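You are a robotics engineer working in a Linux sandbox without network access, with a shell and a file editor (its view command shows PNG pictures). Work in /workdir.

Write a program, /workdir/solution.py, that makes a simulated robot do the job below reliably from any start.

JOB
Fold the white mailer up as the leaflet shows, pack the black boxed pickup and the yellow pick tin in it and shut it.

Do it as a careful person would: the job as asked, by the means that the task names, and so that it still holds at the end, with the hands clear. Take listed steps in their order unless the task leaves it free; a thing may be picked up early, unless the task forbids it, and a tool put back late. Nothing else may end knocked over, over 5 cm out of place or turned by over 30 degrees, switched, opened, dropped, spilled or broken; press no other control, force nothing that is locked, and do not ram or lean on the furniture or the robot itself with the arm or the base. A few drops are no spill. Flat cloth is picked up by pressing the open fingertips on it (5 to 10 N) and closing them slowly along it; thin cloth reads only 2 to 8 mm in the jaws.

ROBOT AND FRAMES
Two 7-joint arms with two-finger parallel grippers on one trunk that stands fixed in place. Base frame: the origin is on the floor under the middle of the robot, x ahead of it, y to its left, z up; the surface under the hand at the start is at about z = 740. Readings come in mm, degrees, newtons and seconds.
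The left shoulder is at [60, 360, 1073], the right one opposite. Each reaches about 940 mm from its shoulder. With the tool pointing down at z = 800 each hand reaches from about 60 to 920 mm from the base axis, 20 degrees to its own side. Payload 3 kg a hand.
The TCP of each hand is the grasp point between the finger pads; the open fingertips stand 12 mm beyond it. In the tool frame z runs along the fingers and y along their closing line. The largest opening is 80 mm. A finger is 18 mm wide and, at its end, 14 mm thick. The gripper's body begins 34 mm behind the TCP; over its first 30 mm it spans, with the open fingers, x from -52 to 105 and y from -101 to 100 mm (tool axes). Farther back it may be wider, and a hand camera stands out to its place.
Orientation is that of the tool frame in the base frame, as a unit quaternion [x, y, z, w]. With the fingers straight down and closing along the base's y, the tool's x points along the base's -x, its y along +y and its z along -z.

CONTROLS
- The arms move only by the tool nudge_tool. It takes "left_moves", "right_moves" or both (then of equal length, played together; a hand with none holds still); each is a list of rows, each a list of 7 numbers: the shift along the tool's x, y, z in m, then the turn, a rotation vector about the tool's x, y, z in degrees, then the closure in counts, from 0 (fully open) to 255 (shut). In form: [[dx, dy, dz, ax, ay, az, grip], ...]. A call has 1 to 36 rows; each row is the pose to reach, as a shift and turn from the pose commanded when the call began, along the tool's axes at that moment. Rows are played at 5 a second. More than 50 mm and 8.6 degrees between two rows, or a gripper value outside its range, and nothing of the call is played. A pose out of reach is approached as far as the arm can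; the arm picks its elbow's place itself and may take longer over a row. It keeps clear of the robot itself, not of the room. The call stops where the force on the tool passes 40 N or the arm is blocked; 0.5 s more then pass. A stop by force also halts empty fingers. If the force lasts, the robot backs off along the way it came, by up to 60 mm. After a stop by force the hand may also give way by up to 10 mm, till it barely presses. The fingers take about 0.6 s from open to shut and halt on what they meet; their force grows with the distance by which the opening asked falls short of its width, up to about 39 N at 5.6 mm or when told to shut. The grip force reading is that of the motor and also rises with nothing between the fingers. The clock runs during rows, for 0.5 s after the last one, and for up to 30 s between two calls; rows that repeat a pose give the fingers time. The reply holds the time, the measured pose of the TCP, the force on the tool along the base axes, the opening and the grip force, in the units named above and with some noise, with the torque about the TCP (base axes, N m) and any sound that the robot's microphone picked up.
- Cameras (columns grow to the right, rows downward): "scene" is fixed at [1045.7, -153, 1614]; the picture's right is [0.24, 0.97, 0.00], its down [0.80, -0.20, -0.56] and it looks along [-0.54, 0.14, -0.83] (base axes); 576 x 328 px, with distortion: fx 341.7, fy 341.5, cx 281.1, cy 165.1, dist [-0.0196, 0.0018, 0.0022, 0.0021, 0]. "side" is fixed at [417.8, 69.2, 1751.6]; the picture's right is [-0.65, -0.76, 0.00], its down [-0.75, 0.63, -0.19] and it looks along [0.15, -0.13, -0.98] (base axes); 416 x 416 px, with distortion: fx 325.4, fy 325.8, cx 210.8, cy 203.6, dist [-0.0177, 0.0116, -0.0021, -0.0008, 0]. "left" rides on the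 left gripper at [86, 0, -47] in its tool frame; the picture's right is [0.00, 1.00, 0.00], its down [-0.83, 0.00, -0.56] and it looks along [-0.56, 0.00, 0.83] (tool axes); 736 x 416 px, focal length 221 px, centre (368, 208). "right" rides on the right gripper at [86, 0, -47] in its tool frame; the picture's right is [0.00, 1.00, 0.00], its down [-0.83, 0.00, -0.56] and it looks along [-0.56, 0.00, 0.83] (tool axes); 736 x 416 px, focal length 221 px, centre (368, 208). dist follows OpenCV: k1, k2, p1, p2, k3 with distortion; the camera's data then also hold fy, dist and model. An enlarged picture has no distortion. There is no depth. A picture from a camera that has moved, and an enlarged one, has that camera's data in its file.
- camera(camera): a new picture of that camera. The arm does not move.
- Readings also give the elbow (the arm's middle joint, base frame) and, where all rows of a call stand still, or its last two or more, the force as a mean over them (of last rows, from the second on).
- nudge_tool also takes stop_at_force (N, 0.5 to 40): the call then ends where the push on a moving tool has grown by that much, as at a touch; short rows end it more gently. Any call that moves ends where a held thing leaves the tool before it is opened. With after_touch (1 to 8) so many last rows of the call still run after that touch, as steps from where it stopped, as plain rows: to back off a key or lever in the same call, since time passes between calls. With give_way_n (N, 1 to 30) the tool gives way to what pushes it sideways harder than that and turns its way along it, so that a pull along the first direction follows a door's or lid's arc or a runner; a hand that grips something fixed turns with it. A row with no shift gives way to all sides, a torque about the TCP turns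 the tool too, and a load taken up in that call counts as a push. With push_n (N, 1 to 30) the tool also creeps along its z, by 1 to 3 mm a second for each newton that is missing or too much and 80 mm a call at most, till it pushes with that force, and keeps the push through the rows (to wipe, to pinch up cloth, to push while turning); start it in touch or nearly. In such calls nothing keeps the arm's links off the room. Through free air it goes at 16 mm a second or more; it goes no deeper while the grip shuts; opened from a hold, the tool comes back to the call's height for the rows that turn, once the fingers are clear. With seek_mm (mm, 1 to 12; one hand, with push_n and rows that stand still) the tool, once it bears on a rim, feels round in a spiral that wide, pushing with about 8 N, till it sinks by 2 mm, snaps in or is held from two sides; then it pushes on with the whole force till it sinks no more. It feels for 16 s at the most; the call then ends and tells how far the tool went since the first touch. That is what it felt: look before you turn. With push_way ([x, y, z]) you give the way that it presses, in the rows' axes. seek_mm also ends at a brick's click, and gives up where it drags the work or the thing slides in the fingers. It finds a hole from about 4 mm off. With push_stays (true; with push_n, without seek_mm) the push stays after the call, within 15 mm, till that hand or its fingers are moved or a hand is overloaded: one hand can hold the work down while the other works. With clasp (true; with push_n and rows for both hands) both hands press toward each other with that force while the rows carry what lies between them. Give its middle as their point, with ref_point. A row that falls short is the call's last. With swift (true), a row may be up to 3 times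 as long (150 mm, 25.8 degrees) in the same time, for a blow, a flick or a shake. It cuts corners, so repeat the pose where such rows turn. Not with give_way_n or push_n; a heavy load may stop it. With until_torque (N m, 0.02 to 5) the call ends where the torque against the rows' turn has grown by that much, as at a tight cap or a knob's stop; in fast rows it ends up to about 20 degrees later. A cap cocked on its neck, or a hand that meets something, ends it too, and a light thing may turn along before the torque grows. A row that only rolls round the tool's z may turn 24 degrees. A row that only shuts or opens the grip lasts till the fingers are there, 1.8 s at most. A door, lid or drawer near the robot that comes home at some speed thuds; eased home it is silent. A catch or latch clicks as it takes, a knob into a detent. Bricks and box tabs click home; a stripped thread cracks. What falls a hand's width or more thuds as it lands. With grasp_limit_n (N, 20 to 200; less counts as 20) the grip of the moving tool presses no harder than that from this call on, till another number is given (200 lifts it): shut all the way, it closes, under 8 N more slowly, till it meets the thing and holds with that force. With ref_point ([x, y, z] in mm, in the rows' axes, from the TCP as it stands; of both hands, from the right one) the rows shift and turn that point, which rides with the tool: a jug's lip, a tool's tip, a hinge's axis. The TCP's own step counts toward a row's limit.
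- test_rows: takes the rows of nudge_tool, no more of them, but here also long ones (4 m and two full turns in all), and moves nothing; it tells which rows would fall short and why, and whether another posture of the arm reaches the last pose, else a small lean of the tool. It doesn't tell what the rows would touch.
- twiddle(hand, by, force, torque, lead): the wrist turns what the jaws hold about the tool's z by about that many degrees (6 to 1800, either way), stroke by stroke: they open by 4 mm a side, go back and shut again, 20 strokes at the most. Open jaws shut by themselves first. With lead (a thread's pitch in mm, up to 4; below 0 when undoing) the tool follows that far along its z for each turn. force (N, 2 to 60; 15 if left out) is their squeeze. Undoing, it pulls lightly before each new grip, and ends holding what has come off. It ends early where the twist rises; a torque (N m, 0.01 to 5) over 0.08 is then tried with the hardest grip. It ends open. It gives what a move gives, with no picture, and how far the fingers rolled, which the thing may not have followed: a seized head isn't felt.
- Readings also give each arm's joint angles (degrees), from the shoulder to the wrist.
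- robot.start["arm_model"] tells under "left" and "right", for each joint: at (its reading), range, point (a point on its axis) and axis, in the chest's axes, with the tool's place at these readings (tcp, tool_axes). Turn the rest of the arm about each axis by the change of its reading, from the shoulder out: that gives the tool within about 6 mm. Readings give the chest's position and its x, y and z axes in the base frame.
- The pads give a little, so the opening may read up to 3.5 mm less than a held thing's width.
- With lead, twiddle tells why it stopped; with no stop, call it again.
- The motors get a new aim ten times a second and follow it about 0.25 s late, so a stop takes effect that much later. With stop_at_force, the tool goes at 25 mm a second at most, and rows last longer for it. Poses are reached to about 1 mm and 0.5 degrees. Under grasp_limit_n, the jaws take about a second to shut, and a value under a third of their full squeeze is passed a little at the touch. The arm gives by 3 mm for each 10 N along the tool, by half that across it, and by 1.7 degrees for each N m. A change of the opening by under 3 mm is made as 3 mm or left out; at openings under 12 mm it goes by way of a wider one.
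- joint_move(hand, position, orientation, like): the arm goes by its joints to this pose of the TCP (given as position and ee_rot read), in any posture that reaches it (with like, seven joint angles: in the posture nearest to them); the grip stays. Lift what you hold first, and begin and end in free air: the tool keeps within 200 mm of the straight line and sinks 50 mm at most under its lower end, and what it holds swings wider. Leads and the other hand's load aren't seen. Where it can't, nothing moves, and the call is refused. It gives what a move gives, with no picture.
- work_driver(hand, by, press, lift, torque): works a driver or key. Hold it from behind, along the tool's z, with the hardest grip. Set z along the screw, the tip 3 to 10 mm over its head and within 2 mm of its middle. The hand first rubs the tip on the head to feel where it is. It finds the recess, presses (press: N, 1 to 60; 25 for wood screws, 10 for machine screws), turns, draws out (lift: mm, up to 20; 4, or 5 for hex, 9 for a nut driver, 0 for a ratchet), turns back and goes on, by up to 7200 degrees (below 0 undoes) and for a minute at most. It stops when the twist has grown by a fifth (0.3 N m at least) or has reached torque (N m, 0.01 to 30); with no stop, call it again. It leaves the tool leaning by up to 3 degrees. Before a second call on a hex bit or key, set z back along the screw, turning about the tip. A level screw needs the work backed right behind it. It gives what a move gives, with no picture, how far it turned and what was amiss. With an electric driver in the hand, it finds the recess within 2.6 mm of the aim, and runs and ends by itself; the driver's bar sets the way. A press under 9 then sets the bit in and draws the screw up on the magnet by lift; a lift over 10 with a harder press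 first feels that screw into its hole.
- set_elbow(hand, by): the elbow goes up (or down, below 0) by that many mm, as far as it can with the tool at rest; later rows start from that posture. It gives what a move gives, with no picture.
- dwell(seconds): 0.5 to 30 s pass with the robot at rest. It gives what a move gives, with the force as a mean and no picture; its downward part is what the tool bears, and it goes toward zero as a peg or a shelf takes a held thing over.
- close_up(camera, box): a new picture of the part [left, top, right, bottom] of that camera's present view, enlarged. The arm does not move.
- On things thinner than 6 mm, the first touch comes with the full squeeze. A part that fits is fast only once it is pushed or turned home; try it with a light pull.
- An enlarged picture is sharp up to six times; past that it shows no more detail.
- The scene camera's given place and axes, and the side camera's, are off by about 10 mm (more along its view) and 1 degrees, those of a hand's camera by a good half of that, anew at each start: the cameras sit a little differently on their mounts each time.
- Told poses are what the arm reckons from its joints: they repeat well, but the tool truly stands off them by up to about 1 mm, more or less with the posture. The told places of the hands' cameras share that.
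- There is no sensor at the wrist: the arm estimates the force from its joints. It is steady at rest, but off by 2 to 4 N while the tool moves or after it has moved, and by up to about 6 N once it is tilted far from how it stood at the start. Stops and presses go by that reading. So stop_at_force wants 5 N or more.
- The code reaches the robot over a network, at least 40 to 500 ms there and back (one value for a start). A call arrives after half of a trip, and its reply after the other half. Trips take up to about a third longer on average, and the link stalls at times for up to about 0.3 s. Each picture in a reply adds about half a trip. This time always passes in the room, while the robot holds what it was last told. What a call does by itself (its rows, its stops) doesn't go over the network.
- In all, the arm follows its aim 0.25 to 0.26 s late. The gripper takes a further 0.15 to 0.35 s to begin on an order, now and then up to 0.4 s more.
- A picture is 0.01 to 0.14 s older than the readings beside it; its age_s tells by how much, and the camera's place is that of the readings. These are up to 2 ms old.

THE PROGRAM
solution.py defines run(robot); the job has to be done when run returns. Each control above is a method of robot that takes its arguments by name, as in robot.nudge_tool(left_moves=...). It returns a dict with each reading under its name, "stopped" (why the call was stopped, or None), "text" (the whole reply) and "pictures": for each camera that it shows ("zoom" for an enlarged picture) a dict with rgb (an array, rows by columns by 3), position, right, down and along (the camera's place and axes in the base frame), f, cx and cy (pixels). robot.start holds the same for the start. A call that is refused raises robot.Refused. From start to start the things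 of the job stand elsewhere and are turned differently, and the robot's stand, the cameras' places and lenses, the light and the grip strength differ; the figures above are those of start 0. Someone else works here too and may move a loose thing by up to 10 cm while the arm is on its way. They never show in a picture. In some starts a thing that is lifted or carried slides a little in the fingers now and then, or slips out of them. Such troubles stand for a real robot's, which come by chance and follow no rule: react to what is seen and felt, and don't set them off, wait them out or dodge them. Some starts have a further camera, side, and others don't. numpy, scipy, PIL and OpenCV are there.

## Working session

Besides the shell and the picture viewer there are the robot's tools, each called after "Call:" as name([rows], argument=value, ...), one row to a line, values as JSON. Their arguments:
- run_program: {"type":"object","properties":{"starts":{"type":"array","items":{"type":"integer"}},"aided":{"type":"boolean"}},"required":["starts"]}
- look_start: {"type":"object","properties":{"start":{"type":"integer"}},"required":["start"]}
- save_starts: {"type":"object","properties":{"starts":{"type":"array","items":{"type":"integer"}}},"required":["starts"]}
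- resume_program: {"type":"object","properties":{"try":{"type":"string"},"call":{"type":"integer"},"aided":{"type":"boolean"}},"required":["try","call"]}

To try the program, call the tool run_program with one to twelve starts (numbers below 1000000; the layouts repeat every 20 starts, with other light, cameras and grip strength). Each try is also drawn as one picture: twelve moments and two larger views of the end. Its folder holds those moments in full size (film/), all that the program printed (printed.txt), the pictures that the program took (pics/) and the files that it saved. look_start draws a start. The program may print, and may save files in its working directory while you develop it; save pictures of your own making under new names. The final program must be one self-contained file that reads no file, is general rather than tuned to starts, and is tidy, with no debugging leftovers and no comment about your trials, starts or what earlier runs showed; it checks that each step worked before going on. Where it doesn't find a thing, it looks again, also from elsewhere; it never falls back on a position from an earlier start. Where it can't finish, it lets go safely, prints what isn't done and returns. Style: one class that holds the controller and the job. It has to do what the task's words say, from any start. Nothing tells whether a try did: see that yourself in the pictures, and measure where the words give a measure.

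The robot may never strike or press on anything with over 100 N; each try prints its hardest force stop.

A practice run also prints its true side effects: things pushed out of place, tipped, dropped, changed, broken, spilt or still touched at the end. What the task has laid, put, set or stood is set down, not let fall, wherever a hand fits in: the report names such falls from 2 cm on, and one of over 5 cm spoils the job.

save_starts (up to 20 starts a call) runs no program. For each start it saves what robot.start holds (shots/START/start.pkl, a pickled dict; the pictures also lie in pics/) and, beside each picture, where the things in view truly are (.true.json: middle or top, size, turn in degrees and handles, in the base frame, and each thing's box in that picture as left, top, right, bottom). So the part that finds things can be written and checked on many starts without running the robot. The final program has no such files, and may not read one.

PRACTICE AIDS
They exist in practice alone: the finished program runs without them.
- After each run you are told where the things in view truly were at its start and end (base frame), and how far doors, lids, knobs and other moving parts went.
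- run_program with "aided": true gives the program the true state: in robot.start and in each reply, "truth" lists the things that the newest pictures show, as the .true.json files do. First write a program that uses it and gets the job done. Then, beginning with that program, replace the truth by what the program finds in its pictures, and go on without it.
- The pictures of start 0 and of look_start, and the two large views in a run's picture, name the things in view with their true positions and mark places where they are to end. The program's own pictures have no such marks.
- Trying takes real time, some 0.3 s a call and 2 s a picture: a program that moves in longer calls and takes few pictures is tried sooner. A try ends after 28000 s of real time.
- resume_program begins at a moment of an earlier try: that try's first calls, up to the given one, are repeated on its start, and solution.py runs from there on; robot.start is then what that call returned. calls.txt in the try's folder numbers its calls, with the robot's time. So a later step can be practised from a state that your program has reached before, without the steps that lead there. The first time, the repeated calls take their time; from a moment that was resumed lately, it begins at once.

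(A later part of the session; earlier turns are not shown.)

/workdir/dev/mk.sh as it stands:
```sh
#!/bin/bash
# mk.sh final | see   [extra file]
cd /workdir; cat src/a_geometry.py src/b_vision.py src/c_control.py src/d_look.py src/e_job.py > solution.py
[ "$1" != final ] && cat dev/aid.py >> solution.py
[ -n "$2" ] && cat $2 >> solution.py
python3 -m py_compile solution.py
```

```bash
cd /workdir && cat src/e_job.py
```

```text
    # ------------------------------------------------------------ holding and sliding the card

    def hold_flat(self, hand, point, x_axis, opening, force, partner):
        """Pin flat card to the table with both fingertips."""
        pose = partial(self.at, rotation=downward(x_axis), opening=opening)
        self.enter([(hand, [pose(point + (CARD + 10) * UP)])], partner=partner)
        self.touch(hand, pose(point + (CARD - 3) * UP), 6)
        self.bear_down(hand, force)

    def hold_flap(self, hand, partner):
        """Pin the flat side flap on the hand's own side."""
        self.hold_flat(hand, vec(188 * SIDE[hand], 0), vec(SIDE[hand], 0), 68, 14.5, [partner])

    def pinch_front_wall(self, hand, offset, partner):
        """Pinch the standing front wall upright, `offset` from its middle."""
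        side, lean_out = SIDE[hand], -54 - 40 * cos(self.angles["front wall"])

        def pose(v, w, opening):
            return self.at(vec(offset * side, v, w), downward(vec(side, 0)), opening)

        self.enter([(hand, [pose(lean_out, 75, 36), pose(lean_out, 36, 36)])], partner=partner)
        self.pinching.add(hand)
        self.go(hand, [pose(lean_out, 36, 36)] + [pose(-55, 36, 36)] * 2, step=10)
        self.go(hand, [pose(-55, 36, 0)] * 6)
        if self.reading[hand + "_width"] > 6:
            raise RuntimeError("the fingers caught more than the front wall")
        self.angles["front wall"] = 89

    def hold_front_wall(self, hand, offset, partner):
        self.pinch_front_wall(hand, offset, [partner])
        self.bear_down(hand, 10)

    def slide_way(self, goal, bend=1):
        """(origin, axes) of the blank on its way to lie square at goal, short of the leaflet."""
        card, way = card_points(self.angles, np.zeros(3), np.eye(3)), []
        for share in np.linspace(0, 1, 7):
            axes = turn(UP, self.yaw + (-90 - self.yaw) * share)
            origin = self.origin + (goal - self.origin) * [share, share ** bend, 0]
            if share:
                origin[0] = min(origin[0], self.far - 6 - (card @ axes[0]).max())
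            way.append((origin, axes))
        return way

    def plan_slide(self, x):
        """The goal at this x, and the bend of the way there, that keep clearest of the items."""
        rim, items = card_points(self.angles, np.zeros(3), np.eye(3))[:len(RIM):2, :2], self.item_points()

        def merit(plan):
            goal, bend = plan
            gaps = [np.linalg.norm(((items - origin) @ axes)[:, None, :2] - rim, axis=2).min(initial=99)
                    for origin, axes in self.slide_way(goal, bend)[1:]]
            beyond_reach = max(0, goal[1] - interp(x, [420, 465, 520], [120, 10, -90]))
            return (min(min(gaps) + 30, gaps[-1], 60) - abs(bend - 1) - 2 * beyond_reach
                    - 0.1 * abs(goal[1] + 20) - 0.02 * abs(goal[1] - self.origin[1]))

        return max(((vec(x, y, TABLE), bend) for y in range(-200, 121, 10) for bend in (1, 0.5, 2)), key=merit)

    def slide(self, goal, bend):
        """Slide the blank with a hand on each side flap.  The fingertips trail, as upright ones would jam."""
        way, flat, paths = self.slide_way(goal, bend), self.angles["back wall"] < 20, {}
        pairs = [pair for pair in SLIDE_SPOTS if flat or min(np.abs(pair)) > 100]
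        spots = min((np.outer(pair, vec(1, 0)) + vec(0, -8 if flat else -30, CARD) for pair in pairs),
                    key=lambda pair: max(15, *(cramp(hand, origin + axes @ spot)
                                               for hand, spot in zip(HANDS, pair) for origin, axes in way)))
        for (hand, side), spot in zip(SIDE.items(), spots):
            heading = unit(np.subtract(*(origin + axes @ spot for origin, axes in way[::-6])) @ way[3][1] + 1e-6)
            x_axes = [vec(0, -1), vec(side, 0), vec(0, 1)] if flat else [vec(0, -1)]
            rotations = [lean(heading, 15) @ downward(x_axis) for x_axis in x_axes]
            ways = [(hand, [(origin + axes @ (spot + 8 * UP * (i == 0) - r @ leading_corner(r, -UP)), axes @ r, 0)
                            for i, (origin, axes) in enumerate(way)]) for r in rotations]
            path = ways[self.enter(ways)][1]
            self.touch(hand, (path[0][0] - 11 * UP, *path[0][1:]), 6)
            paths[hand] = path
        for index in range(len(way)):
            self.move({hand: [(vec(*path[index][0][:2], self.pose(hand)[0][2] - 2.6), *path[index][1:])]
                       for hand, path in paths.items()}, step=2.8 if index else 1.2, turn_step=3)
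        self.origin, self.yaw = way[-1][0], -90
        self.move({hand: [(p + 14 * UP, r, 0)] * 3 for hand, (p, r, _) in self.sent.items()}, step=5)

    def drag(self, goal, bend):
        """Slide the mailer by its standing front wall."""
        hand, way = max(HANDS, key=lambda h: SIDE[h] * self.origin[1]), self.slide_way(goal, bend)
        self.pinch_front_wall(hand, 20, [])
        position, rotation, _ = self.sent[hand]
        held, attitude = (position - self.origin) @ self.axes, self.axes.T @ rotation
        self.go(hand, [(origin + axes @ held, axes @ attitude, 0) for origin, axes in way], step=6, turn_step=3)
        self.origin, self.yaw = way[-1][0], -90

    def bring_to(self, x, tolerance):
        self.berth = None
        goal, bend = self.plan_slide(x)
        self.achieve("the mailer is not in a place to work on it",
                     partial(self.drag if self.angles["front wall"] > 60 else self.slide, goal, bend), self.look,
                     lambda slack: (abs(self.origin[0] - x) < tolerance * (1 + 2 * slack)
                                    and abs(self.origin[1] - goal[1]) < 12 + 15 * slack
                                    and abs(self.yaw + 90) < 4 + 4 * slack), tries=8)
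        self.berth = self.origin

    # ------------------------------------------------------------ folding

    def curl(self, name, behind, angle, press):
        """Raise the edge of a flat end flap, so that a finger can get behind it later.

        One finger presses just behind the crease, the other closes on the flap's
        edge, and the hand tips over by `angle`.
        """
        _, crease, out, outline = PANELS[name]
        length = (np.array(outline) @ out[:2]).max() - crease
        snug = length * cos(self.angles[name]) + behind - 13
        wide, tight = snug + 16, snug - 4.3
        dip = -np.degrees(2.3 / snug)
        level = dip + 1.7 * press * snug / 2000

        def tipped(way, point, tip, width, opening=None):
            return self.at(point + FINGER * sin(max(0, -tip)) * UP,
                           lean(-out, tip) @ downward(way * cross(UP, out)), opening or width,
                           TIP - vec(0, way * (width / 2 + FINGER)))

        heel = (crease - behind - 10.5) * out + vec(0, -5 * abs(out[0]), CARD)
        options = [(hand, way) for way in (1, -1) for hand in HANDS if way != out[0]]
        hand, way = options[self.enter([(h, [tipped(w, heel + 8 * UP, 0, wide), tipped(w, heel, angle, wide)])
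                                        for h, w in options])]
        pose, go = partial(tipped, way), partial(self.go, hand)
        go([pose(heel + 8 * UP, 0, wide)] * 2)
        unloaded = self.lift_force(hand)
        self.touch(hand, pose(heel - 2 * UP, 0, wide), 5)
        heel[2] = self.where(hand, TIP - vec(0, way * (wide / 2 + FINGER)))[2]
        go([pose(heel - UP, 0.8 * dip, wide)] * 2 + [pose(heel - UP, 0.8 * dip, wide, snug)] * 5, step=2)
        heel += 8 * out
        go([pose(heel - 5 * UP, level, snug)] * 3, step=1.5)
        depth = 5 * np.clip(press / max(self.lift_force(hand) - unloaded, 1), 0.8, 2.2) * UP
        go([pose(heel - depth, level, snug)] * 2 + [pose(heel - depth, level, snug, tight)] * 5, step=1.5)
        heel += 2.1 * out
        go([pose(heel - depth, 2, tight)], turn_step=1.3)
        go([pose(heel - depth, angle, tight)] * 2, turn_step=2.5)
        self.wait(5)
        self.angles[name], ease = 14 + 0.4 * self.angles[name], 0.45 * angle
        go([pose(heel - 3 * UP, ease, tight)], step=2.5, turn_step=3)
        go([pose(heel + 3 * UP, ease, tight)] + [pose(heel + 3 * UP, ease, tight, tight + 10)] * 4
           + [pose(heel + 22 * UP, ease, tight, tight + 10)], step=4, turn_step=3)
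        self.park(hand)

    def curl_end(self, name, behind, first, again):
        """Curl a flap until it stays up; first and again are (angle, press) for flat and for bent card."""
        self.achieve(f"the {name} does not rise from the table",
                     lambda: self.curl(name, behind, *(first if self.angles[name] < 8 else again)),
                     partial(self.look, name), lambda slack: self.angles[name] > 16.5 - 4.5 * slack, tries=9)

    def tuck_edge(self, hinge, angle, load):
        """The tuck flap's edge and slope when a push on that edge has swung a hinge to this angle.

        The creases in between give as springs under the push and under the card's weight.
        """
        chain = ["front wall", "back wall", "lid", "tuck flap"]
        stiffness, lengths = np.array([11.8, 11.8, 10.8, 10]), np.array([108, 59, 104, 53])
        weights, yields_at = np.array([0.2, 0.066, 0.1, 0.032]), 14.4
        rest, k = np.array([0] + [self.angles[name] for name in chain[1:]], float), chain.index(hinge)
        bends, strain = rest.copy(), angle - rest[k]
        bends[k] = angle
        for _ in range(12):
            slopes = np.cumsum(bends)
            joints = np.r_[0, np.cumsum(lengths * np.exp(1j * np.radians(slopes)))]
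            middles = (joints[1:] + joints[:-1]).real / 2
            sag = np.array([weights[i:] @ (middles[i:] - joints[i].real) for i in range(4)]) * np.clip(strain, 0, 1)
            levers = (np.conj(joints[-1] - joints[:-1]) * np.exp(1j * np.radians(max(165, slopes[-1] + 75)))).imag
            moments = levers / levers[k] * (stiffness[k] * min(strain, yields_at) * load + sag[k]) - sag
            bends[k + 1:] = (bends + rest + np.clip(moments / stiffness, -9, 14))[k + 1:] / 2
        return vec(0, joints[-1].real - 54, joints[-1].imag + CARD / 2), slopes[-1]

    def swing_pose(self, hinge, u, angle, load=1, out=0):
        """Shut fingers behind the tuck flap's edge, which swings the blank about the front or back crease."""
        back = hinge == "back wall"
        rotation = downward(vec(0, -1))
        overlap = self.tuck_edge(hinge, self.angles[hinge] * back, 1)[0][2] - 1.8
        edge, slope = self.tuck_edge(hinge, angle, load)
        overlap = interp(slope, [70, 100], [min(overlap, 25), 22])
        push = interp(edge[2], [25, 80, 130], [2.5, 0.5, -0.5] if back else [2.5, 2, 2])
        point = edge + vec(u, out - push) - overlap * (UP if slope < 90 else vec(0, cos(slope), sin(slope)))
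        return self.at(point, rotation, 0, leading_corner(rotation, vec(0, -1)))

    def swing(self, hand, pose, start, end, **options):
        """Follow a swing, slowly while the card leaves the table."""
        angles = [start]
        while angles[-1] != end:
            step = interp(angles[-1], [0, 15, 25], [0.35, 0.8, 2.5])
            angles.append(np.clip(end, angles[-1] - step, angles[-1] + step))
        self.go(hand, [pose(angle, **options) for angle in angles[1:] + [end] * 2])

    def crease_front_wall(self):
        """Start the front wall's fold: pin the wall and swing the rest of the blank up."""
        pose = partial(self.swing_pose, "front wall", 20)
        way = [pose(0, out=8)] + [pose(angle) for angle in (15, 30, 45)]
        self.hold_flat("left", vec(-22, -69), vec(0, -1), 78, 13, [way])
        self.enter([("right", way)])
        self.go("right", [pose(0)] * 3, step=2)
        self.swing("right", pose, 0, 48)
        self.wait(6)
        self.swing("right", pose, 48, 16, load=0, out=4)
        self.go("right", [pose(14, load=0, out=20)], step=8)
        self.angles["front wall"] = 20
        self.park("right", vec(0, 0, 70))

    def fold_back_wall(self):
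        """Swing the back wall over by the tuck flap, then press it far past upright by the lid's root."""
        pose, start = partial(self.swing_pose, "back wall", -30), self.angles["back wall"]
        rotation, set_in = downward(vec(0, -1)), self.angles["lid"]

        def on_lid(wall, distance, lid):
            frame, shift = panel_frames({"back wall": wall, "lid": lid + set_in})["lid"]
            return self.at(frame @ vec(-30, 113 + distance) + shift, rotation, 0, leading_corner(rotation, vec(0, -1)))

        way = [pose(start, out=8)] + [pose(angle) for angle in np.linspace(start, 140, 5)[1:]]
        self.hold_flap("left", way)
        self.enter([("right", way)])
        self.go("right", [pose(start)] * 3, step=2)
        self.swing("right", pose, start, 138)
        self.go("right", [on_lid(135, 104, 13), on_lid(133, 70, 11), on_lid(135, 13, 5)], step=8)
        self.go("right", [on_lid(142, 13, 6.8)] * 2 + [on_lid(146.5, 13, 7.9)] * 2, step=2)
        self.wait(12)
        self.go("right", [on_lid(135, 13, 5), on_lid(133, 70, 11), on_lid(130, 104, 13)], step=8)
        self.swing("right", pose, 130, 75, load=0, out=3)
        self.angles.update({"back wall": 86, "lid": max(set_in, 4), "left back ear": -10, "right back ear": -10})
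        self.park("right", vec(0, 10, 30))

    def front_wall_pose(self, angle, out=0):
        """Shut fingers against the outside of the front wall."""
        overlap = interp(angle, [12, 30, 70, 110, 165], [11, 12, 9, 11, 12])
        tilt = interp(angle, [12, 25, 45, 90, 130], [0, 12, 15, 5, 18])
        frame, shift = panel_frames({"front wall": angle})["front wall"]
        along, rotation = -frame[:, 1], lean(vec(0, -1), tilt) @ downward(vec(1, 0))
        rise, share = -rotation[:, 2], interp(angle, [15, 60], [0, 1])
        point = frame @ vec(-62, -112.5) + shift - overlap * (rise if angle < 90 - tilt else along)
        point += (out - 2) * unit((1 - share) * along - share * frame[:, 2])
        point += rise * max(0, 2.2 + 2 * FINGER * sin(tilt) - point[2])
        return self.at(point, rotation, 0, leading_corner(downward(vec(1, 0)), vec(0, 1)))

    def fold_front_wall(self):
        pose, start = self.front_wall_pose, self.angles["front wall"]
        way = [pose(start, 7), pose(max(start, 90)), pose(140)]
        self.hold_flap("left", way)
        self.enter([("right", way)])
        self.go("right", [pose(start)] * 2, step=2)
        angles = np.r_[span(start, max(start, 48), 4)[1:], span(max(start, 48), 152, 8), 152, 152]
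        self.go("right", [pose(angle) for angle in angles])
        self.wait(12)
        self.go("right", [pose(angle) for angle in span(152, 72, 8)])
        self.angles.update({"front wall": 87, "left front ear": -11, "right front ear": -11})
        self.park("right", vec(0, -10))

    def ear_pose(self, hand, wall, angle, out=0):
        """The inner of the open fingers against the outside of an ear."""
        side, name, stands = SIDE[hand], f"{hand} {wall} ear", self.angles[f"{wall} wall"]
        if wall == "back":
< truncated lines 254-348 >
...      def pose(outer, w, opening):
            return self.over_wall(hand, outer - opening / 2, w, opening)

        first = self.angles[f"{hand} outer wall"]
        outer, low = 100 + 60 * cos(first), max(60 * sin(first) - 8, 20)
        way = [pose(outer, low + 50, 80), pose(outer, low, 80), pose(90, 46, 80), pose(90, 55, 80)]
        self.hold_front_wall(OTHER[hand], 68, way)
        self.enter([(hand, way)], vec(0, 0, 25))
        self.go(hand, way[1:] + [pose(90, 55, opening) for opening in range(76, 42, -4)], step=4)
        self.go(hand, [pose(90, 55 - 32 * share, 44 - 12 * share) for share in span(0, 1, 0.1)], stop_at_force=15)

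    def latch_wall(self, hand):
        """With the jaws astride the wall, hold its inner side against the ears and press the tabs home with the palm."""
        def press(u, opening, force, count):
            top = self.where(hand)[2]
            if top < 11:
                raise RuntimeError("the side wall is not under the hand")
            self.go(hand, [self.over_wall(hand, u, top - force / 2.5, opening)] * count, step=1.5, tolerant=True)
            self.tabs[hand] = self.clicks

        self.clicks, middle = self.tabs[hand], 85
        for shift in (9, 12, 7):
            self.go(hand, [self.over_wall(hand, middle, 23, 20)] * 3, step=3, tolerant=True)
            press(middle, 6, 4, 6)
            middle = np.clip(abs(self.where(hand)[0]), 81, 89)
            press(middle, 16, 0, 4)
            press(middle + shift, 16, 0, 2)
            for force in (12, 17, 21, 25, 29):
                if self.clicks < 2:
                    press(middle + shift, 16, force, 3)
            press(middle + shift, 16, 0, 2)
            if self.clicks >= 2:
                break
        press(middle, 22, 0, 4)
        press(middle, 22, 24, 3)
        self.go(hand, [self.over_wall(hand, middle, w, 22) for w in (20, 80)], step=10)

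    def check_wall(self, hand):
        """Look at a side wall.  It stays upright only with its inner side, which is hard to see, down in the box."""
        self.look(*side_wall(hand)[:1 if self.tabs[hand] >= 2 else 3])
        if self.angles[f"{hand} outer wall"] > 80:
            self.angles.update(dict.fromkeys(side_wall(hand), 90))

    def wing_pose(self, hand, angle, out=0):
        """Shut fingers, reaching in from the side, against the outside of a lid wing."""
        side, name = SIDE[hand], f"{hand} lid wing"
        rotation = lean(vec(side, 0), 70) @ downward(vec(side, 0))
        lid = self.angles["lid"] + interp(angle, [0, 15, 60, 120], [0, 7, 4, -5])
        frame, shift = panel_frames({"back wall": 89, "lid": lid, name: angle})[name]
        out += np.abs(frame[:, 2] @ rotation) @ vec(HALF_FINGER, FINGER)
        spot = vec(side * interp(angle, [60, 140], [115.4, 121.4]), 168)
        return self.at(frame @ spot + shift - out * frame[:, 2], rotation, 0)

    def fold_wing(self, hand):
        name, pose, away = f"{hand} lid wing", partial(self.wing_pose, hand), vec(40 * SIDE[hand], 0)
        start = self.angles[name] if self.angles[name] > 15 else 0
        way = [pose(start, 10)] + [pose(angle) for angle in np.linspace(start, 142, 4)[1:]]
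        self.hold_front_wall(OTHER[hand], 30, way)
        self.enter([(hand, way)], away)
        self.go(hand, [pose(angle) for angle in [*span(start, 142, 5), 142]], step=5)
        self.wait(8)
        self.go(hand, [pose(angle, 2) for angle in span(142, 70, 11)])
        self.angles[name] = 85
        self.park(hand, away)

    # ------------------------------------------------------------ packing and shutting

    def grasp_ways(self, name):
        """For each way to grip an item: the poses over it, on it, and with it lifted."""
        (position, yaw), (_, width, height) = self.items[name], ITEM_SIZE[name]
        ways = []
        for heading in ([yaw - 90, yaw + 90] if name == PICKUP else [-90, -135, -45, -180, 0]):
            axes = turn(UP, heading)
            ways.append([(position + axes @ (GRIP[name] + w * UP - GRIP_ATTITUDE @ TIP), axes @ GRIP_ATTITUDE, opening)
                         for w, opening in ((65, width + 26), (height - 9, width + 26), (45, 0))])
        return ways

    def holds(self, hand, name):
        return -5 < self.reading[hand + "_width"] - ITEM_SIZE[name][1] < 4

    def pick_up(self, name, onward):
        """Lift an item by its upper half, in a posture that suits the poses onward(hand).  Tells the hand."""
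        if name not in self.items:
            raise RuntimeError(f"the {name} is not to be seen")
        hand = "left" if self.items[name][0][1] > self.origin[1] else "right"
        ways = self.grasp_ways(name)
        hover = ways[self.enter([(hand, way + onward(hand)) for way in ways])][0]
        self.items.pop(name)
        self.locate_items([self.view(hand)], [name])
        ways = [way for way in (self.grasp_ways(name) if name in self.items else [])
                if len(fractions(hover, way[0], 25, 20)) == 1]
        if not ways:
            raise RuntimeError(f"the {name} has moved")
        hover, grasp, lifted = ways[0]
        self.go(hand, [hover, grasp, grasp], step=10)
        self.go(hand, [(*grasp[:2], 0)] * 8, grasp_limit_n=20)
        self.items.pop(name)
        self.carrying.add(hand)
        self.carry(hand, name, [self.sent[hand]], [lifted])
        return hand

    def carry(self, hand, name, *legs):
        for poses in legs:
            self.go(hand, poses, step=25)
            if not self.holds(hand, name):
                raise RuntimeError(f"the {name} is not held well")

    def set_aside(self, name):
        """Put an item that is in the way down beside the front or the back of the mailer."""
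        position = self.items[name][0]
        u = ((position - self.origin) @ self.axes)[0]
        places = [self.origin + self.axes @ vec(np.sign(u) * max(abs(u), 250), v) for v in (105, -105)]
        goal = max(places, key=lambda p: 10 * min(p[0] - self.near, self.far - p[0], 55) + np.linalg.norm(p - position))
        hand = self.pick_up(name, lambda hand: [])
        self.carry(hand, name, [(self.sent[hand][0] + goal - position, *self.sent[hand][1:])])
        self.free_hands()
        self.find_items()

    def pack(self, name, place):
        """Lower an item into the box as far as the hand fits."""
        def onward(hand):
            points = [vec(265 * SIDE[hand], -20, 90), place + vec(0, -25, 90), place + 85 * UP, place + 21.5 * UP]
            return [self.at(point + GRIP[name], GRIP_ATTITUDE, 0) for point in points]

        hand = self.pick_up(name, onward)
        beside, front, above, inside = onward(hand)
        self.carry(hand, name, [beside])
        self.go(hand, [front, above], step=25)
        if self.holds(hand, name):
            self.go(hand, [inside], step=4, stop_at_force=9)
        if self.where(hand)[2] > 32:
            self.go(hand, [above, front, beside], step=25)
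            raise RuntimeError(f"the {name} does not go into the box")
        self.delivered.add(name)
        self.release(hand)
        self.go(hand, [(*pose[:2], self.sent[hand][2]) for pose in (above, front)], step=15)
        self.park(hand)

    def check_packing(self, name):
        """An item counts as packed if it shows in the box, and was either let go there or is gone from the table."""
        self.look()
        if name not in self.delivered:
            self.find_items()
        if name not in self.items and self.lies_inside(name):
            self.packed.add(name)
        self.delivered.discard(name)
        self.find_items()

    def shut_pose(self, way, point, tilt, opening, finger):
        """The front (finger 1) or the rear (-1) fingertip on a point, with the hand leaning toward the robot."""
        rotation = downward(vec(way, 0))
        contact = TIP + vec(0, -finger * rotation[1, 1] * opening / 2)
        return self.at(point, lean(vec(0, -1), tilt) @ rotation, opening, contact)

    def lid_spots(self, lid, tuck, distance):
        """The points on the outside of the lid and of the tuck flap at a distance from their crease."""
        frames = panel_frames({"back wall": 90, "lid": lid, "tuck flap": tuck})
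        return [frames[name][0] @ vec(0, v) + frames[name][1]
                for name, v in (("lid", 217 - distance), ("tuck flap", 217 + distance))]

    def shut(self):
        """Fold the tuck flap, hold it to the lid in a wedge, and swing the wedge in behind the front wall."""
        lid, tuck = self.angles["lid"] + self.angles["back wall"] - 90, self.angles["tuck flap"]
        pinched = min(lid + 16, 56)

        def fold(way, stage, up=0):
            edge = self.lid_spots(lid + interp(stage, [0, 0.25], [0, 6]), tuck + stage * (104 - lid - tuck), 53)[1]
            return self.shut_pose(way, edge + vec(0, 7, up - interp(stage, [0.8, 1], [0, 2.5])), 0, 70, 1)

        def wedge(lid_angle, tuck_angle):
            rear, front = self.lid_spots(lid_angle, tuck_angle, 30)
            _, dv, dw = rear - front
            return rear, front, np.degrees(np.arctan2(dw, dv)), np.hypot(dv, dw)

        def close(way, stage, up=0):
            lid_angle = interp(stage, [0, 1, 2, 3, 4, 5, 6], [lid, pinched - 10, pinched - 6, pinched, 66, 69, 90])
            tuck_angle = interp(stage, [0, 1, 2, 3], [max(tuck, 55), 90, 110, 134])
            rear, front, tilt, opening = wedge(lid_angle, tuck_angle)
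            if stage < 3:
                _, _, tilt, opening = wedge(pinched, 134)
                return self.shut_pose(way, front + (up + 14 * max(0, cos(lid_angle + tuck_angle - 12))) * UP,
                                      interp(stage, [0, 3], [-12, tilt]),
                                      interp(stage, [0, 1, 2, 3], [60, 52, 37, opening]), 1)
            stages = [4, 4.5, 5, 6]
            return self.shut_pose(way, rear + up * UP, interp(stage, stages, [tilt, 24, 12, 4]),
                                  interp(stage, stages, [opening, 36, 52, 58]), -1)

        unfolded, options = tuck < 50, [(hand, way) for way in (1, -1) for hand in HANDS]
        ways = [(h, ([fold(w, 0, 8), fold(w, 1)] if unfolded else [close(w, 0, 15)]) + [close(w, s) for s in (3, 4, 6)])
                for h, w in options]
        hand, way = options[self.enter(ways, vec(0, 0, 10))]
        if unfolded:
            self.go(hand, [fold(way, stage) for stage in [*span(0, 1, 0.043), 1, 1]], step=4)
            self.wait(5)
            self.go(hand, [fold(way, stage, 5) for stage in span(1, 0.3, 0.08)] + [close(way, 0, 15)])
        for start, end, step in ((0, 3, 0.085), (3, 3.8, 0.043), (3.8, 4, 0.043), (4, 5, 0.085), (5, 6, 0.085)):
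            self.go(hand, [close(way, stage) for stage in [*span(start, end, step), end]], step=4)
            if end < 6 and self.lift_force(hand) > 18:
                self.go(hand, [close(way, stage) for stage in span(end, 3, 0.07)] + [close(way, 0, 30)], step=4)
                raise RuntimeError("the lid met something")
        self.go(hand, [close(way, 6, -3)] * 2, step=1.5)
        self.wait(8)
        self.go(hand, [close(way, 6, 10), close(way, 6, 70)], step=4)
        self.angles.update({"lid": 90, "tuck flap": 90})
        self.park(hand, vec(0, 0, 30))

    # ------------------------------------------------------------ the job

    def make_room(self):
        """Square up a mailer that has been pushed off its place, and set aside an item that is in the way."""
        obstacle, self.obstacle = self.obstacle, None
        if self.berth is not None and (np.linalg.norm(self.origin - self.berth) > 40 or abs(self.yaw + 90) > 12):
            self.bring_to(self.berth[0], 8)
        elif obstacle in self.items:
            self.set_aside(obstacle)

    def achieve(self, failure, work, check, done, tries=5):
        """Repeat a piece of work until the pictures show its result.

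        done(slack) judges the result; slack grows from 0 to 1 as the tries run out.
        """
        for attempt in range(tries):
            if done(max(0, attempt - 1) / (tries - 1)):
                return
            checks = [check]
            try:
                self.make_room()
                work()
            except RuntimeError as error:
                print(f"Interrupted: {error}")
                checks.append(self.find_items)
            self.free_hands()
            for look in checks:
                look()
        if not done(1):
            raise RuntimeError(failure)

    def fold(self, name, work, least, *hinges):
        self.achieve(f"the {name} is not folded", work, partial(self.look, name, *hinges),
                     lambda slack: self.angles[name] > least * (1 - 0.1 * slack))

    def fold_and_pack(self):
        self.survey()
        supported = min(self.near + 100, 519, self.far - 303)  # with the front wall on the table and the lid in reach
        self.bring_to(min(max(supported, 465), self.far - 323), 5)
        self.curl_end("tuck flap", 12, (26, 21), (28, 17))
        if self.origin[0] < supported - 6:
            self.bring_to(supported, 3)
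        self.fold("front wall", self.crease_front_wall, 13)
        handy = min(max(465, self.near + 68), self.far - 175)
        if self.origin[0] > handy + 12:
            self.bring_to(handy, 6)
        self.fold("back wall", self.fold_back_wall, 78, "lid", "tuck flap")
        self.find_items()
        self.bring_to(handy, 12)
        self.fold("front wall", self.fold_front_wall, 80)
        self.find_items()
        for hand in HANDS:
            self.curl_end(f"{hand} inner wall", 4.5, (31, 19), (28, 17))
        for hand in ("right", "left"):
            for wall in ("back", "front"):
                self.fold(f"{hand} {wall} ear", partial(self.fold_ear, hand, wall), 75)
        self.find_items()
        for hand in HANDS:
            self.achieve(f"the {hand} side wall is not latched", partial(self.roll_wall, hand),
                         partial(self.check_wall, hand),
                         lambda slack: self.angles[f"{hand} outer wall"] > 80 and (self.tabs[hand] >= 2 or slack == 1))
        self.find_items()
        for name, place in ((TIN, vec(24, -3)), (PICKUP, vec(-28, 3))):
            self.achieve(f"the {name} is not in the box", partial(self.pack, name, place),
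                         partial(self.check_packing, name), lambda slack: name in self.packed, tries=6)
        for hand in HANDS:
            self.fold(f"{hand} lid wing", partial(self.fold_wing, hand), 78)
        self.berth = None
        self.achieve("the lid is not shut", self.shut, partial(self.look, "lid", "tuck flap"),
                     lambda slack: self.angles["lid"] > 84)

    def run(self):
        try:
            self.fold_and_pack()
        except Exception as error:
            print(f"Not done: {error}; the mailer is not packed and shut.")
            try:
                self.free_hands()
            except RuntimeError as further:
                print(f"The hands are not clear: {further}.")


def run(robot):
    MailerPacker(robot).run()
```

```bash
cd /workdir && sh dev/mk.sh see && cmp solution.py dev/good_104_see.py && echo same; sed -n 250,352p src/e_job.py
```

```text
same
    def ear_pose(self, hand, wall, angle, out=0):
        """The inner of the open fingers against the outside of an ear."""
        side, name, stands = SIDE[hand], f"{hand} {wall} ear", self.angles[f"{wall} wall"]
        if wall == "back":
            frame, shift = panel_frames({"back wall": interp(angle, [0, 30], [stands, 85]), name: angle})[name]
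            opening, heading = interp(angle, [0, 40], [80, 50]), interp(angle, [5, 85], [0, 90])
            x_axis = vec(side * cos(heading), -sin(heading))
            rotation = lean(x_axis, interp(angle, [0, 25, 70, 130], [25, 22, 15, 22])) @ downward(x_axis)
            contact = vec(0, np.sign(rotation[:, 1] @ vec(side, 1)) * (opening + FINGER) / 2)
            out += np.abs(frame[:, 2] @ rotation) @ vec(HALF_FINGER, FINGER / 2)
            spot = vec(interp(angle, [0, 10, 85, 145], [128, 128, 119, 123]), interp(angle, [0, 25], [82, 85]))
        else:
            frame, shift = panel_frames({"front wall": stands, name: angle})[name]
            opening, rotation = interp(angle, [40, 120], [20, 44]), downward(vec(0, -1))
            contact = vec(HALF_FINGER * (1 if angle > 90 else -1), -side * rotation[0, 1] * (opening / 2 + FINGER))
            out -= FINGER * sin(min(angle, 0))
            spot = vec(interp(angle, [10, 80, 90, 145], [125, 127, 129, 135]) - 2 * HALF_FINGER * (angle > 90), -82)
        return self.at(frame @ (spot * [side, 1, 0]) + shift - out * frame[:, 2], rotation, opening, TIP + contact)

    def fold_ear(self, hand, wall):
        name, pose = f"{hand} {wall} ear", partial(self.ear_pose, hand, wall)
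        start = self.angles[name] if self.angles[name] > 15 else min(0, self.angles[name])

        def way():
            return [pose(start, 10)] + [pose(angle) for angle in np.linspace(start, 145, 4)[1:]]

        if wall == "back":
            self.hold_flap(OTHER[hand], way())
        else:
            self.hold_front_wall(OTHER[hand], 68, way())
        self.enter([(hand, way())], vec(25 * SIDE[hand], 0))
        self.go(hand, [pose(angle) for angle in [*span(start, 145, 5), 145]], step=5)
        self.wait(8)
        self.go(hand, [pose(angle, 2) for angle in span(145, 75, 11)])
        self.angles[name] = 86
        self.park(hand, vec(12 * SIDE[hand], -25 * (wall == "back")))

    def roll_pose(self, hand, angle, out=0):
        """The inner finger on the end of a side flap that rolls up and over; 255 is the finished wall."""
        side, rotation = SIDE[hand], downward(vec(0, -1))
        first, *rest = [self.angles[name] for name in side_wall(hand)]

        def edge_at(a):
            strained = rest + np.array([8, 7]) * np.clip((a - first) / 14, 0, 1)
            slopes = np.cumsum([min(a, 90), *(strained + (90 - strained) * max(a - 90, 0) / 165)])
            return vec(88 + [59.3, 7, 56.4] @ cos(slopes), -3, CARD / 2 + [59.3, 7, 56.4] @ sin(slopes)), slopes[-1]

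        edge, slope = edge_at(angle)
        overlap = interp(slope, [60, 100, 180, 250], [min(edge_at(first)[0][2] - 1.8, 24), 20, 24, 14])
        point = edge - overlap * (UP if slope < 90 else vec(cos(slope), 0, sin(slope)))
        point += vec(sin(slope), 0, -cos(slope)) * (interp(slope, [60, 90], [0, CARD / 2]) + out * (slope >= 90))
        point[0] += (out - interp(edge[2], [45, 80], [2.3, 0])) * (slope < 90)
        point[0] += FINGER / 2 * interp(slope, [170, 190], [1, -1])
        opening = interp(slope, [47, 147], [12, 80])
        contact = TIP + vec(0, -side * rotation[0, 1] * (opening + FINGER) / 2)
        return self.at(point * [side, 1, 1], rotation, opening, contact), slope

    def over_wall(self, hand, u, w, opening, v=-3):
        return self.at(vec(u * SIDE[hand], v, w), downward(vec(0, -1)), opening)

    def roll_wall(self, hand):
        """Roll a side flap up over the ears and down inside, and latch its tabs."""
        first, *rest = [self.angles[name] for name in side_wall(hand)]
        if first > 80:
            way = [self.over_wall(hand, 84, w, 30) for w in (75, 23)]
            self.hold_front_wall(OTHER[hand], 68, way)
            self.enter([(hand, way)], vec(60 * SIDE[hand], 0))
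            self.go(hand, way[1:], step=8, stop_at_force=15)
        else:
            self.tabs[hand] = 0
            (self.gather_flap if sum(rest) > 95 else self.roll_flap)(hand)
        self.latch_wall(hand)
        self.angles.update({**dict.fromkeys(side_wall(hand), 90), "back wall": 87})
        self.park(hand)

    def roll_flap(self, hand):
        """Roll a side flap by its end, until the jaws are astride the wall."""
        first, over = self.angles[f"{hand} outer wall"], partial(self.over_wall, hand)
        angles = np.r_[span(first, first + 14, 1)[1:], span(first + 14, 255, 3)[1:]]
        stroke = [pose for pose, slope in (self.roll_pose(hand, angle) for angle in angles) if slope < 229]
        start, slope = self.roll_pose(hand, first)
        way = [self.roll_pose(hand, first, 8 if slope < 90 else 14)[0], *stroke[25::20], over(85, 23, 20)]
        self.hold_front_wall(OTHER[hand], 68, way)
        if slope < 60:
            # On its way the hand's body presses the lid forward, which stands the back wall upright.
            self.enter([(hand, [over(178, 75, 12, 125)] + way)], vec(60 * SIDE[hand], 0))
            self.go(hand, [over(178, 75, 12, v) for v in (72, 72, 95)], step=6)
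            self.go(hand, [over(245, 75, 12, 95), over(245, 75, 12), way[0]])
        else:
            self.enter([(hand, way)], vec(0, 0, 25))
        self.go(hand, [start] * 3, step=2)
        self.go(hand, stroke + stroke[-1:])
        middle = abs(self.where(hand)[0])
        self.go(hand, [over(interp(opening, [40, 80], [85, middle]), w, opening)
                       for opening, w in [(70, 32), (56, 27), (44, 24), (32, 23)]])

    def gather_flap(self, hand):
        """Stand a side flap that has sprung back up with the outer finger, and fold it in with the inner one."""
        def pose(outer, w, opening):
            return self.over_wall(hand, outer - opening / 2, w, opening)

        first = self.angles[f"{hand} outer wall"]
        outer, low = 100 + 60 * cos(first), max(60 * sin(first) - 8, 20)
```

```bash
cd /workdir && cat src/c_control.py
```

```text
class MailerPacker:
    """The controller and the job."""

    def __init__(self, robot):
        self.robot = robot
        self.reading = dict(robot.start)
        self.clicks = 0
        self.sent = {hand: self.pose(hand) for hand in HANDS}
        self.parked = set(HANDS)
        self.pinching = set()
        self.carrying = set()
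        self.entered = {}  # hand: the posture in which it began its work
        self.shunned = []  # such postures from which the work was out of reach
        self.mount = {hand: np.zeros(6) for hand in HANDS}
        self.origin, self.yaw = vec(480, 0, TABLE), -90
        self.angles = dict.fromkeys(HINGES, 0.0)
        self.support = 1  # the share of the mailer's outline that the last look confirmed
        self.near, self.far = 0, 2000  # the stretch of x that is known to be free table
        self.berth = None  # where the mailer was put to be worked on
        self.items = {}  # name: (position, yaw) of what lies on the table
        self.obstacle = None  # an item that kept a hand from its work
        self.tabs = dict.fromkeys(HANDS, 0)
        self.delivered, self.packed = set(), set()

    # ------------------------------------------------------------ readings and frames

    def call(self, control, **arguments):
        try:
            reply = getattr(self.robot, control)(**arguments)
        except self.robot.Refused as refusal:
            raise RuntimeError(f"{control} was refused: {refusal}") from refusal
        self.reading.update(reply)
        self.clicks += sum(line.count("click") for line in reply["text"].splitlines() if "heard" in line)
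        return reply

    def wait(self, seconds):
        self.call("dwell", seconds=seconds)

    def pose(self, hand):
        return (np.array(self.reading[hand + "_position"], float),
                Rotation.from_quat(self.reading[hand + "_ee_rot"]).as_matrix(),
                float(np.clip(self.reading[hand + "_width"], 0, 80)))

    def joints(self, hand):
        return np.array(self.reading[hand + "_joint angles"], float)

    def lift_force(self, hand):
        return self.reading[hand + "_force"][2]

    @property
    def axes(self):
        return turn(UP, self.yaw)

    def at(self, point, rotation, opening, contact=TIP):
        """The pose that puts a point of the tool on a point of the box frame."""
        rotation = self.axes @ rotation
        return self.origin + self.axes @ point - rotation @ contact, rotation, opening

    def where(self, hand, contact=TIP):
        """Where a point of the tool is in the box frame."""
        position, rotation, _ = self.pose(hand)
        return (position + rotation @ contact - self.origin) @ self.axes

    # ------------------------------------------------------------ moves

    def rows(self, ways, step, turn_step):
        """Cut the hands' ways into rows that slow down where a hand sinks toward the table."""
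        rows = {hand: [] for hand in ways}
        last = {hand: self.sent[hand] for hand in ways}
        for poses in zip(*ways.values()):
            goal = dict(zip(ways, poses))
            cuts = max((fractions(last[hand], goal[hand], step, turn_step) for hand in ways), key=len)
            for hand in ways:
                high, low = (hand_height(*pose[:2], goal[hand][2]) for pose in (last[hand], goal[hand]))
                if low < 60 and high - low > 6:
                    longest, cuts = cuts[0], [0]
                    while cuts[-1] < 1:
                        sink = max(6, 0.4 * (high + (low - high) * cuts[-1] - 20))
                        cuts.append(min(1, cuts[-1] + min(longest, sink / (high - low))))
                    cuts = cuts[1:]
            for hand in ways:
                rows[hand] += [(*pose, goal[hand][2]) for pose in blend(last[hand], goal[hand], cuts)]
            last = goal
        return rows

    def check_rows(self, rows, pressing):
        """Refuse rows that would drive a hand into the table or into the other hand."""
        for hand, poses in rows.items():
            floor = -14 if pressing else min(0.5, hand_height(*self.sent[hand]) - 3)
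            if min(hand_height(*pose) for pose in poses) < floor:
                raise RuntimeError("the move would hit the table")
            others = rows.get(OTHER[hand], [self.sent[OTHER[hand]]] * len(poses))
            least = min(-3, hand_gap(self.sent[hand], self.sent[OTHER[hand]]) - 1)
            if min(hand_gap(a, b) for a, b in zip(poses[::-2], others[::-2])) < least:
                raise RuntimeError("the hands would meet")

    def move(self, ways, step=45, turn_step=8, tolerant=False, **options):
        """Move one or both hands through poses.  Tells whether they got through without a stop.

        A stop that was not asked for is an error, unless the move is tolerant.
        """
        rows = self.rows(ways, step, turn_step)
        self.check_rows(rows, step <= 3)
        lead, done, restarts = next(iter(rows.values())), 0, 0
        while done < len(lead):
            count, moves = min(36, len(lead) - done), {}
            for hand, poses in rows.items():
                position, rotation, _ = self.sent[hand]
                moves[hand] = [[*(p - position) @ rotation / 1000, *rotvec(rotation.T @ r), 255 * (1 - opening / 80)]
                               for p, r, opening in poses[done:done + count]]
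                count = next((i for i, row in enumerate(moves[hand]) if np.linalg.norm(row[3:6]) > 150), count)
            reply = self.call("nudge_tool", **options,
                              **{hand + "_moves": np.array(moves[hand][:count]).tolist() for hand in rows})
            stop = reply["stopped"]
            if "out of reach" in reply["text"]:
                stop = stop or "a pose was out of reach"
                self.shunned += [self.entered[hand] for hand in rows if hand in self.entered]
            if stop and "in row" in stop:
                count = int(np.clip(int(stop.split("in row")[1].split()[0].strip(":,")), 1, count))
            for hand, poses in rows.items():
                reached = poses[done + count - 1]
                self.sent[hand] = (*self.pose(hand)[:2], reached[2]) if stop else reached
            if not stop:
                done += count
            elif "left the tool" in stop and restarts < 4:
                done, restarts = done + count - 1, restarts + 1
            elif tolerant or ("stop_at_force" in options and "as much as was asked" in stop):
                return False
            else:
                raise RuntimeError(stop)
        return True

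    def go(self, hand, poses, **options):
        return self.move({hand: poses}, **options)

    def touch(self, hand, pose, force):
        """Creep toward a pose until the hand meets something."""
        self.go(hand, [pose], step=1.4, stop_at_force=force)

    def rise(self, hand, height, step=5):
        position, rotation, opening = self.sent[hand]
        self.go(hand, [(position + height * UP, rotation, opening)] * 3, step=step, tolerant=True)
        self.sent[hand] = (*self.pose(hand)[:2], opening)

    def bear_down(self, hand, force):
        """Press down, and keep pressing while the other hand works."""
        _, rotation, opening = self.sent[hand]
        reply = self.call("nudge_tool", push_n=force, push_stays=True, push_way=(-UP @ rotation).tolist(),
                          **{hand + "_moves": [[0] * 6 + [255 * (1 - opening / 80)]] * 3})
        self.sent[hand] = (*self.pose(hand)[:2], opening)
        if reply["stopped"]:
            raise RuntimeError(reply["stopped"])

    def swing_arm(self, hand, position, rotation, joints, detours=2):
        """Go by the joints to a pose in free air; where that is refused, by way of a higher pose half way there."""
        try:
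            reply = self.call("joint_move", hand=hand, position=position.tolist(), like=joints.tolist(),
                              orientation=Rotation.from_matrix(rotation).as_quat().tolist())
        except RuntimeError:
            if not detours:
                raise
            halfway = (self.joints(hand) + joints) / 2
            middle = (self.sent[hand][0] + position) / 2
            middle = vec(max(middle[0], 450), middle[1], max(middle[2], TABLE + 300))
            self.swing_arm(hand, middle, arm_frames(hand, halfway)[1], halfway, detours - 1)
            return self.swing_arm(hand, position, rotation, joints, detours - 1)
        if reply["stopped"]:
            position, rotation, _ = self.pose(hand)
        self.sent[hand] = (position, rotation, self.sent[hand][2])
        if reply["stopped"]:
            raise RuntimeError(reply["stopped"])

    # ------------------------------------------------------------ ways through free air

    def item_points(self, names=(PICKUP, TIN)):
        points = [item_outline(name) @ turn(UP, yaw).T + position + ITEM_SIZE[name][2] * UP
                  for name, (position, yaw) in self.items.items() if name in names]
        return np.vstack(points + [np.zeros((0, 3))])

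    def leaflet_gap(self, position, rotation):
        """The hand's gap to the leaflet's stand, which leans away from the end of the free table."""
        points = hand_points(80) @ rotation.T + position
        return (self.far + 0.6 * (points[:, 2] - TABLE) - points[:, 0]).min()

    def station(self, hand, rotation):
        """A place beside the work where a hand can turn freely."""
        x = min(max(self.origin[0] + 150, 570), 620, self.far - 60)
        return vec(x, self.origin[1] - 300 * SIDE[hand], TABLE + 108 - hand_height(TABLE * UP, rotation, 80))

    def route(self, hand, joints, opening, away, reversible=False):
        """The clearest way from a posture to the station: (want of clearance, waypoints, last posture).

        It begins with the shift `away`.  A reversible way also brings the arm back to that posture.
        """
        start, rotation = arm_frames(hand, joints)[:2]
        station, first, side = self.station(hand, rotation), start + self.axes @ away, SIDE[hand]
        card = card_points(self.angles, self.origin, self.axes)
        things, boxes = np.vstack([card[card[:, 2] > TABLE + 8], self.item_points()]), hand_boxes(opening)
        other = arm_shape(OTHER[hand], self.joints(OTHER[hand]))
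        other_pose = (*other[:2], self.sent[OTHER[hand]][2])
        detours = [vec(0, 0), vec(0, -120 * side), vec(max(0, station[0] - first[0]), 0)]
        detours += [self.axes @ vec(u * side, v) for u, v in ((120, 0), (80, -80), (200, 0), (300, 0))]
        best = (np.inf,)
        for height in (90, 45, 150, 230, 300):
            for detour in detours:
                raised = vec(*first[:2], max(first[2], TABLE + height))
                way = [first, raised, raised + detour, vec(*station[:2], max(raised[2], station[2])), station]
                path = [p for a, b in zip([start] + way, way)
                        for p in np.linspace(a, b, int(np.linalg.norm(b - a) / 30) + 2)[1:]]
                posture, want = joints, 0
                for position in path:
                    before, posture = posture, track(hand, posture, position, rotation)
                    out = min(1, np.linalg.norm(position - start) / 60)
                    spare = min(hand_gap((position, rotation, opening), other_pose) - 10 * out,
                                forearm_gap(arm_shape(hand, posture), other) - 30,
                                2 * (joint_slack(posture) - 4), 20 - np.abs(posture - before).max(),
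                                box_distance(boxes, (things - position) @ rotation) - 8 * out + 2,
                                self.leaflet_gap(position, rotation) + 15 * (1 - out))
                    want = max(want, -out * spare)
                    if want >= best[0]:
                        break
                else:
                    for error in (-1.5, 1.5) * reversible:
                        back = posture + error * np.array([1, 0, -1, 0, 0, 0, 0])
                        for position in path[::-1] + [start]:
                            back = track(hand, back, position, rotation)
                        want = max(want, np.abs(back - joints).max() - 8)
                    best = min(best, (want, way, posture), key=lambda option: option[0])
                if best[0] <= 0.5:
                    return best
        return best

    def enter(self, ways, away=vec(0, 0), partner=()):
        """Bring a hand to the first pose of the best of some ways, each (hand, poses); tells which.

        The arm's posture is chosen to suit the rest of the way, and to leave room
        for the other hand on the ways in `partner`.
        """
        options, obstacles = [], []
        for index, (hand, poses) in enumerate(ways):
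            met = [name for name in self.items
                   if min(box_distance(hand_boxes(o), (self.item_points([name]) - p) @ r) for p, r, o in poses) < 4]
            obstacles += met
            if met:
                continue
            other = OTHER[hand]
            jobs = [courses(other, job) for job in partner]
            cramped = max(cramp(hand, pose[0]) for pose in poses)
            for course in courses(hand, poses):
                _, slack, swivel, shapes = course
                if jobs:
                    merit = min(max([course_merit(c, shapes[-1]) for c in job], default=-99) for job in jobs)
                    merit += 0.3 * min(3 * (slack - 4), 45) - 0.1 * abs(swivel - 20)
                else:
                    merit = course_merit(course, arm_shape(other, self.joints(other)))
                merit -= 0.8 * cramped + 0.01 * abs(poses[0][0][1] + 200 * SIDE[hand])
                merit -= 40 * sum(np.abs(course[0] - joints).max() < 15 for joints in self.shunned)
                options.append((merit, index, course[0]))
        if not options:
            self.obstacle = obstacles[0] if obstacles else None
            raise RuntimeError("no arm gets there")
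        best = (-np.inf,)
        for merit, index, joints in sorted(options, key=lambda option: -option[0])[:6]:
            if merit > best[0]:
                hand, poses = ways[index]
                want, way, posture = self.route(hand, joints, poses[0][2], away, reversible=True)
                best = max(best, (merit - 3 * want, index, joints, way, posture), key=lambda option: option[0])
        _, index, joints, way, posture = best
        hand, poses = ways[index]
        self.entered[hand] = joints
        _, rotation, opening = poses[0]
        self.swing_arm(hand, way[-1], rotation, posture)
        self.parked.discard(hand)
        self.go(hand, [(position, rotation, opening) for position in way[-2::-1]] + poses[:1])
        return index

    def park(self, hand, away=vec(0, 0), tolerant=False):
        _, rotation, opening = self.sent[hand]
        way = self.route(hand, self.joints(hand), opening, away)[1]
        self.go(hand, [(position, rotation, opening) for position in way], tolerant=tolerant)
        if hand_height(*self.pose(hand)) < 60:
            raise RuntimeError(f"the {hand} hand does not get away from the table")
        self.parked.add(hand)

    def release(self, hand):
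        """Open the jaws a little from what they carry."""
        position, rotation, opening = self.pose(hand)
        self.go(hand, [(position, rotation, min(80, opening + 8))] * 5, grasp_limit_n=200, tolerant=True)
        self.carrying.discard(hand)

    def wings_folded(self):
        return any(self.angles[f"{hand} lid wing"] > 45 for hand in HANDS)

    def free_hands(self):
        """Let go of whatever is held and take both hands to their stations, the holding one last."""
        for hand in sorted(set(HANDS) - self.parked, key=lambda h: (h in self.pinching, -self.pose(h)[0][2])):
            position, rotation, opening = self.pose(hand)
            gripping = opening > 1.5 and self.reading[hand + "_grip_force"] > 5
            if hand in self.carrying:
                if gripping:
                    lowest = position - (hand_height(position, rotation, opening) - 8) * UP
                    self.go(hand, [(lowest, rotation, 0)], step=2.5, stop_at_force=6, tolerant=True)
                self.release(hand)
                self.rise(hand, 30)
            elif hand in self.pinching:
                self.go(hand, [(position, rotation, 30)] * 5, tolerant=True)
                self.rise(hand, 45, 10)
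            elif gripping:
                self.go(hand, [(position + 4 * UP, rotation, min(80, opening + 12))] * 5, step=3, tolerant=True)
                self.rise(hand, 20)
            else:
                self.rise(hand, 14)
            try:
                self.park(hand, vec(0, -70 if self.wings_folded() else -15) * (hand in self.pinching))
            except RuntimeError:
                self.rise(hand, max(20, TABLE + 250 - self.pose(hand)[0][2]), 20)
                self.park(hand, tolerant=True)
            self.pinching.discard(hand)
```

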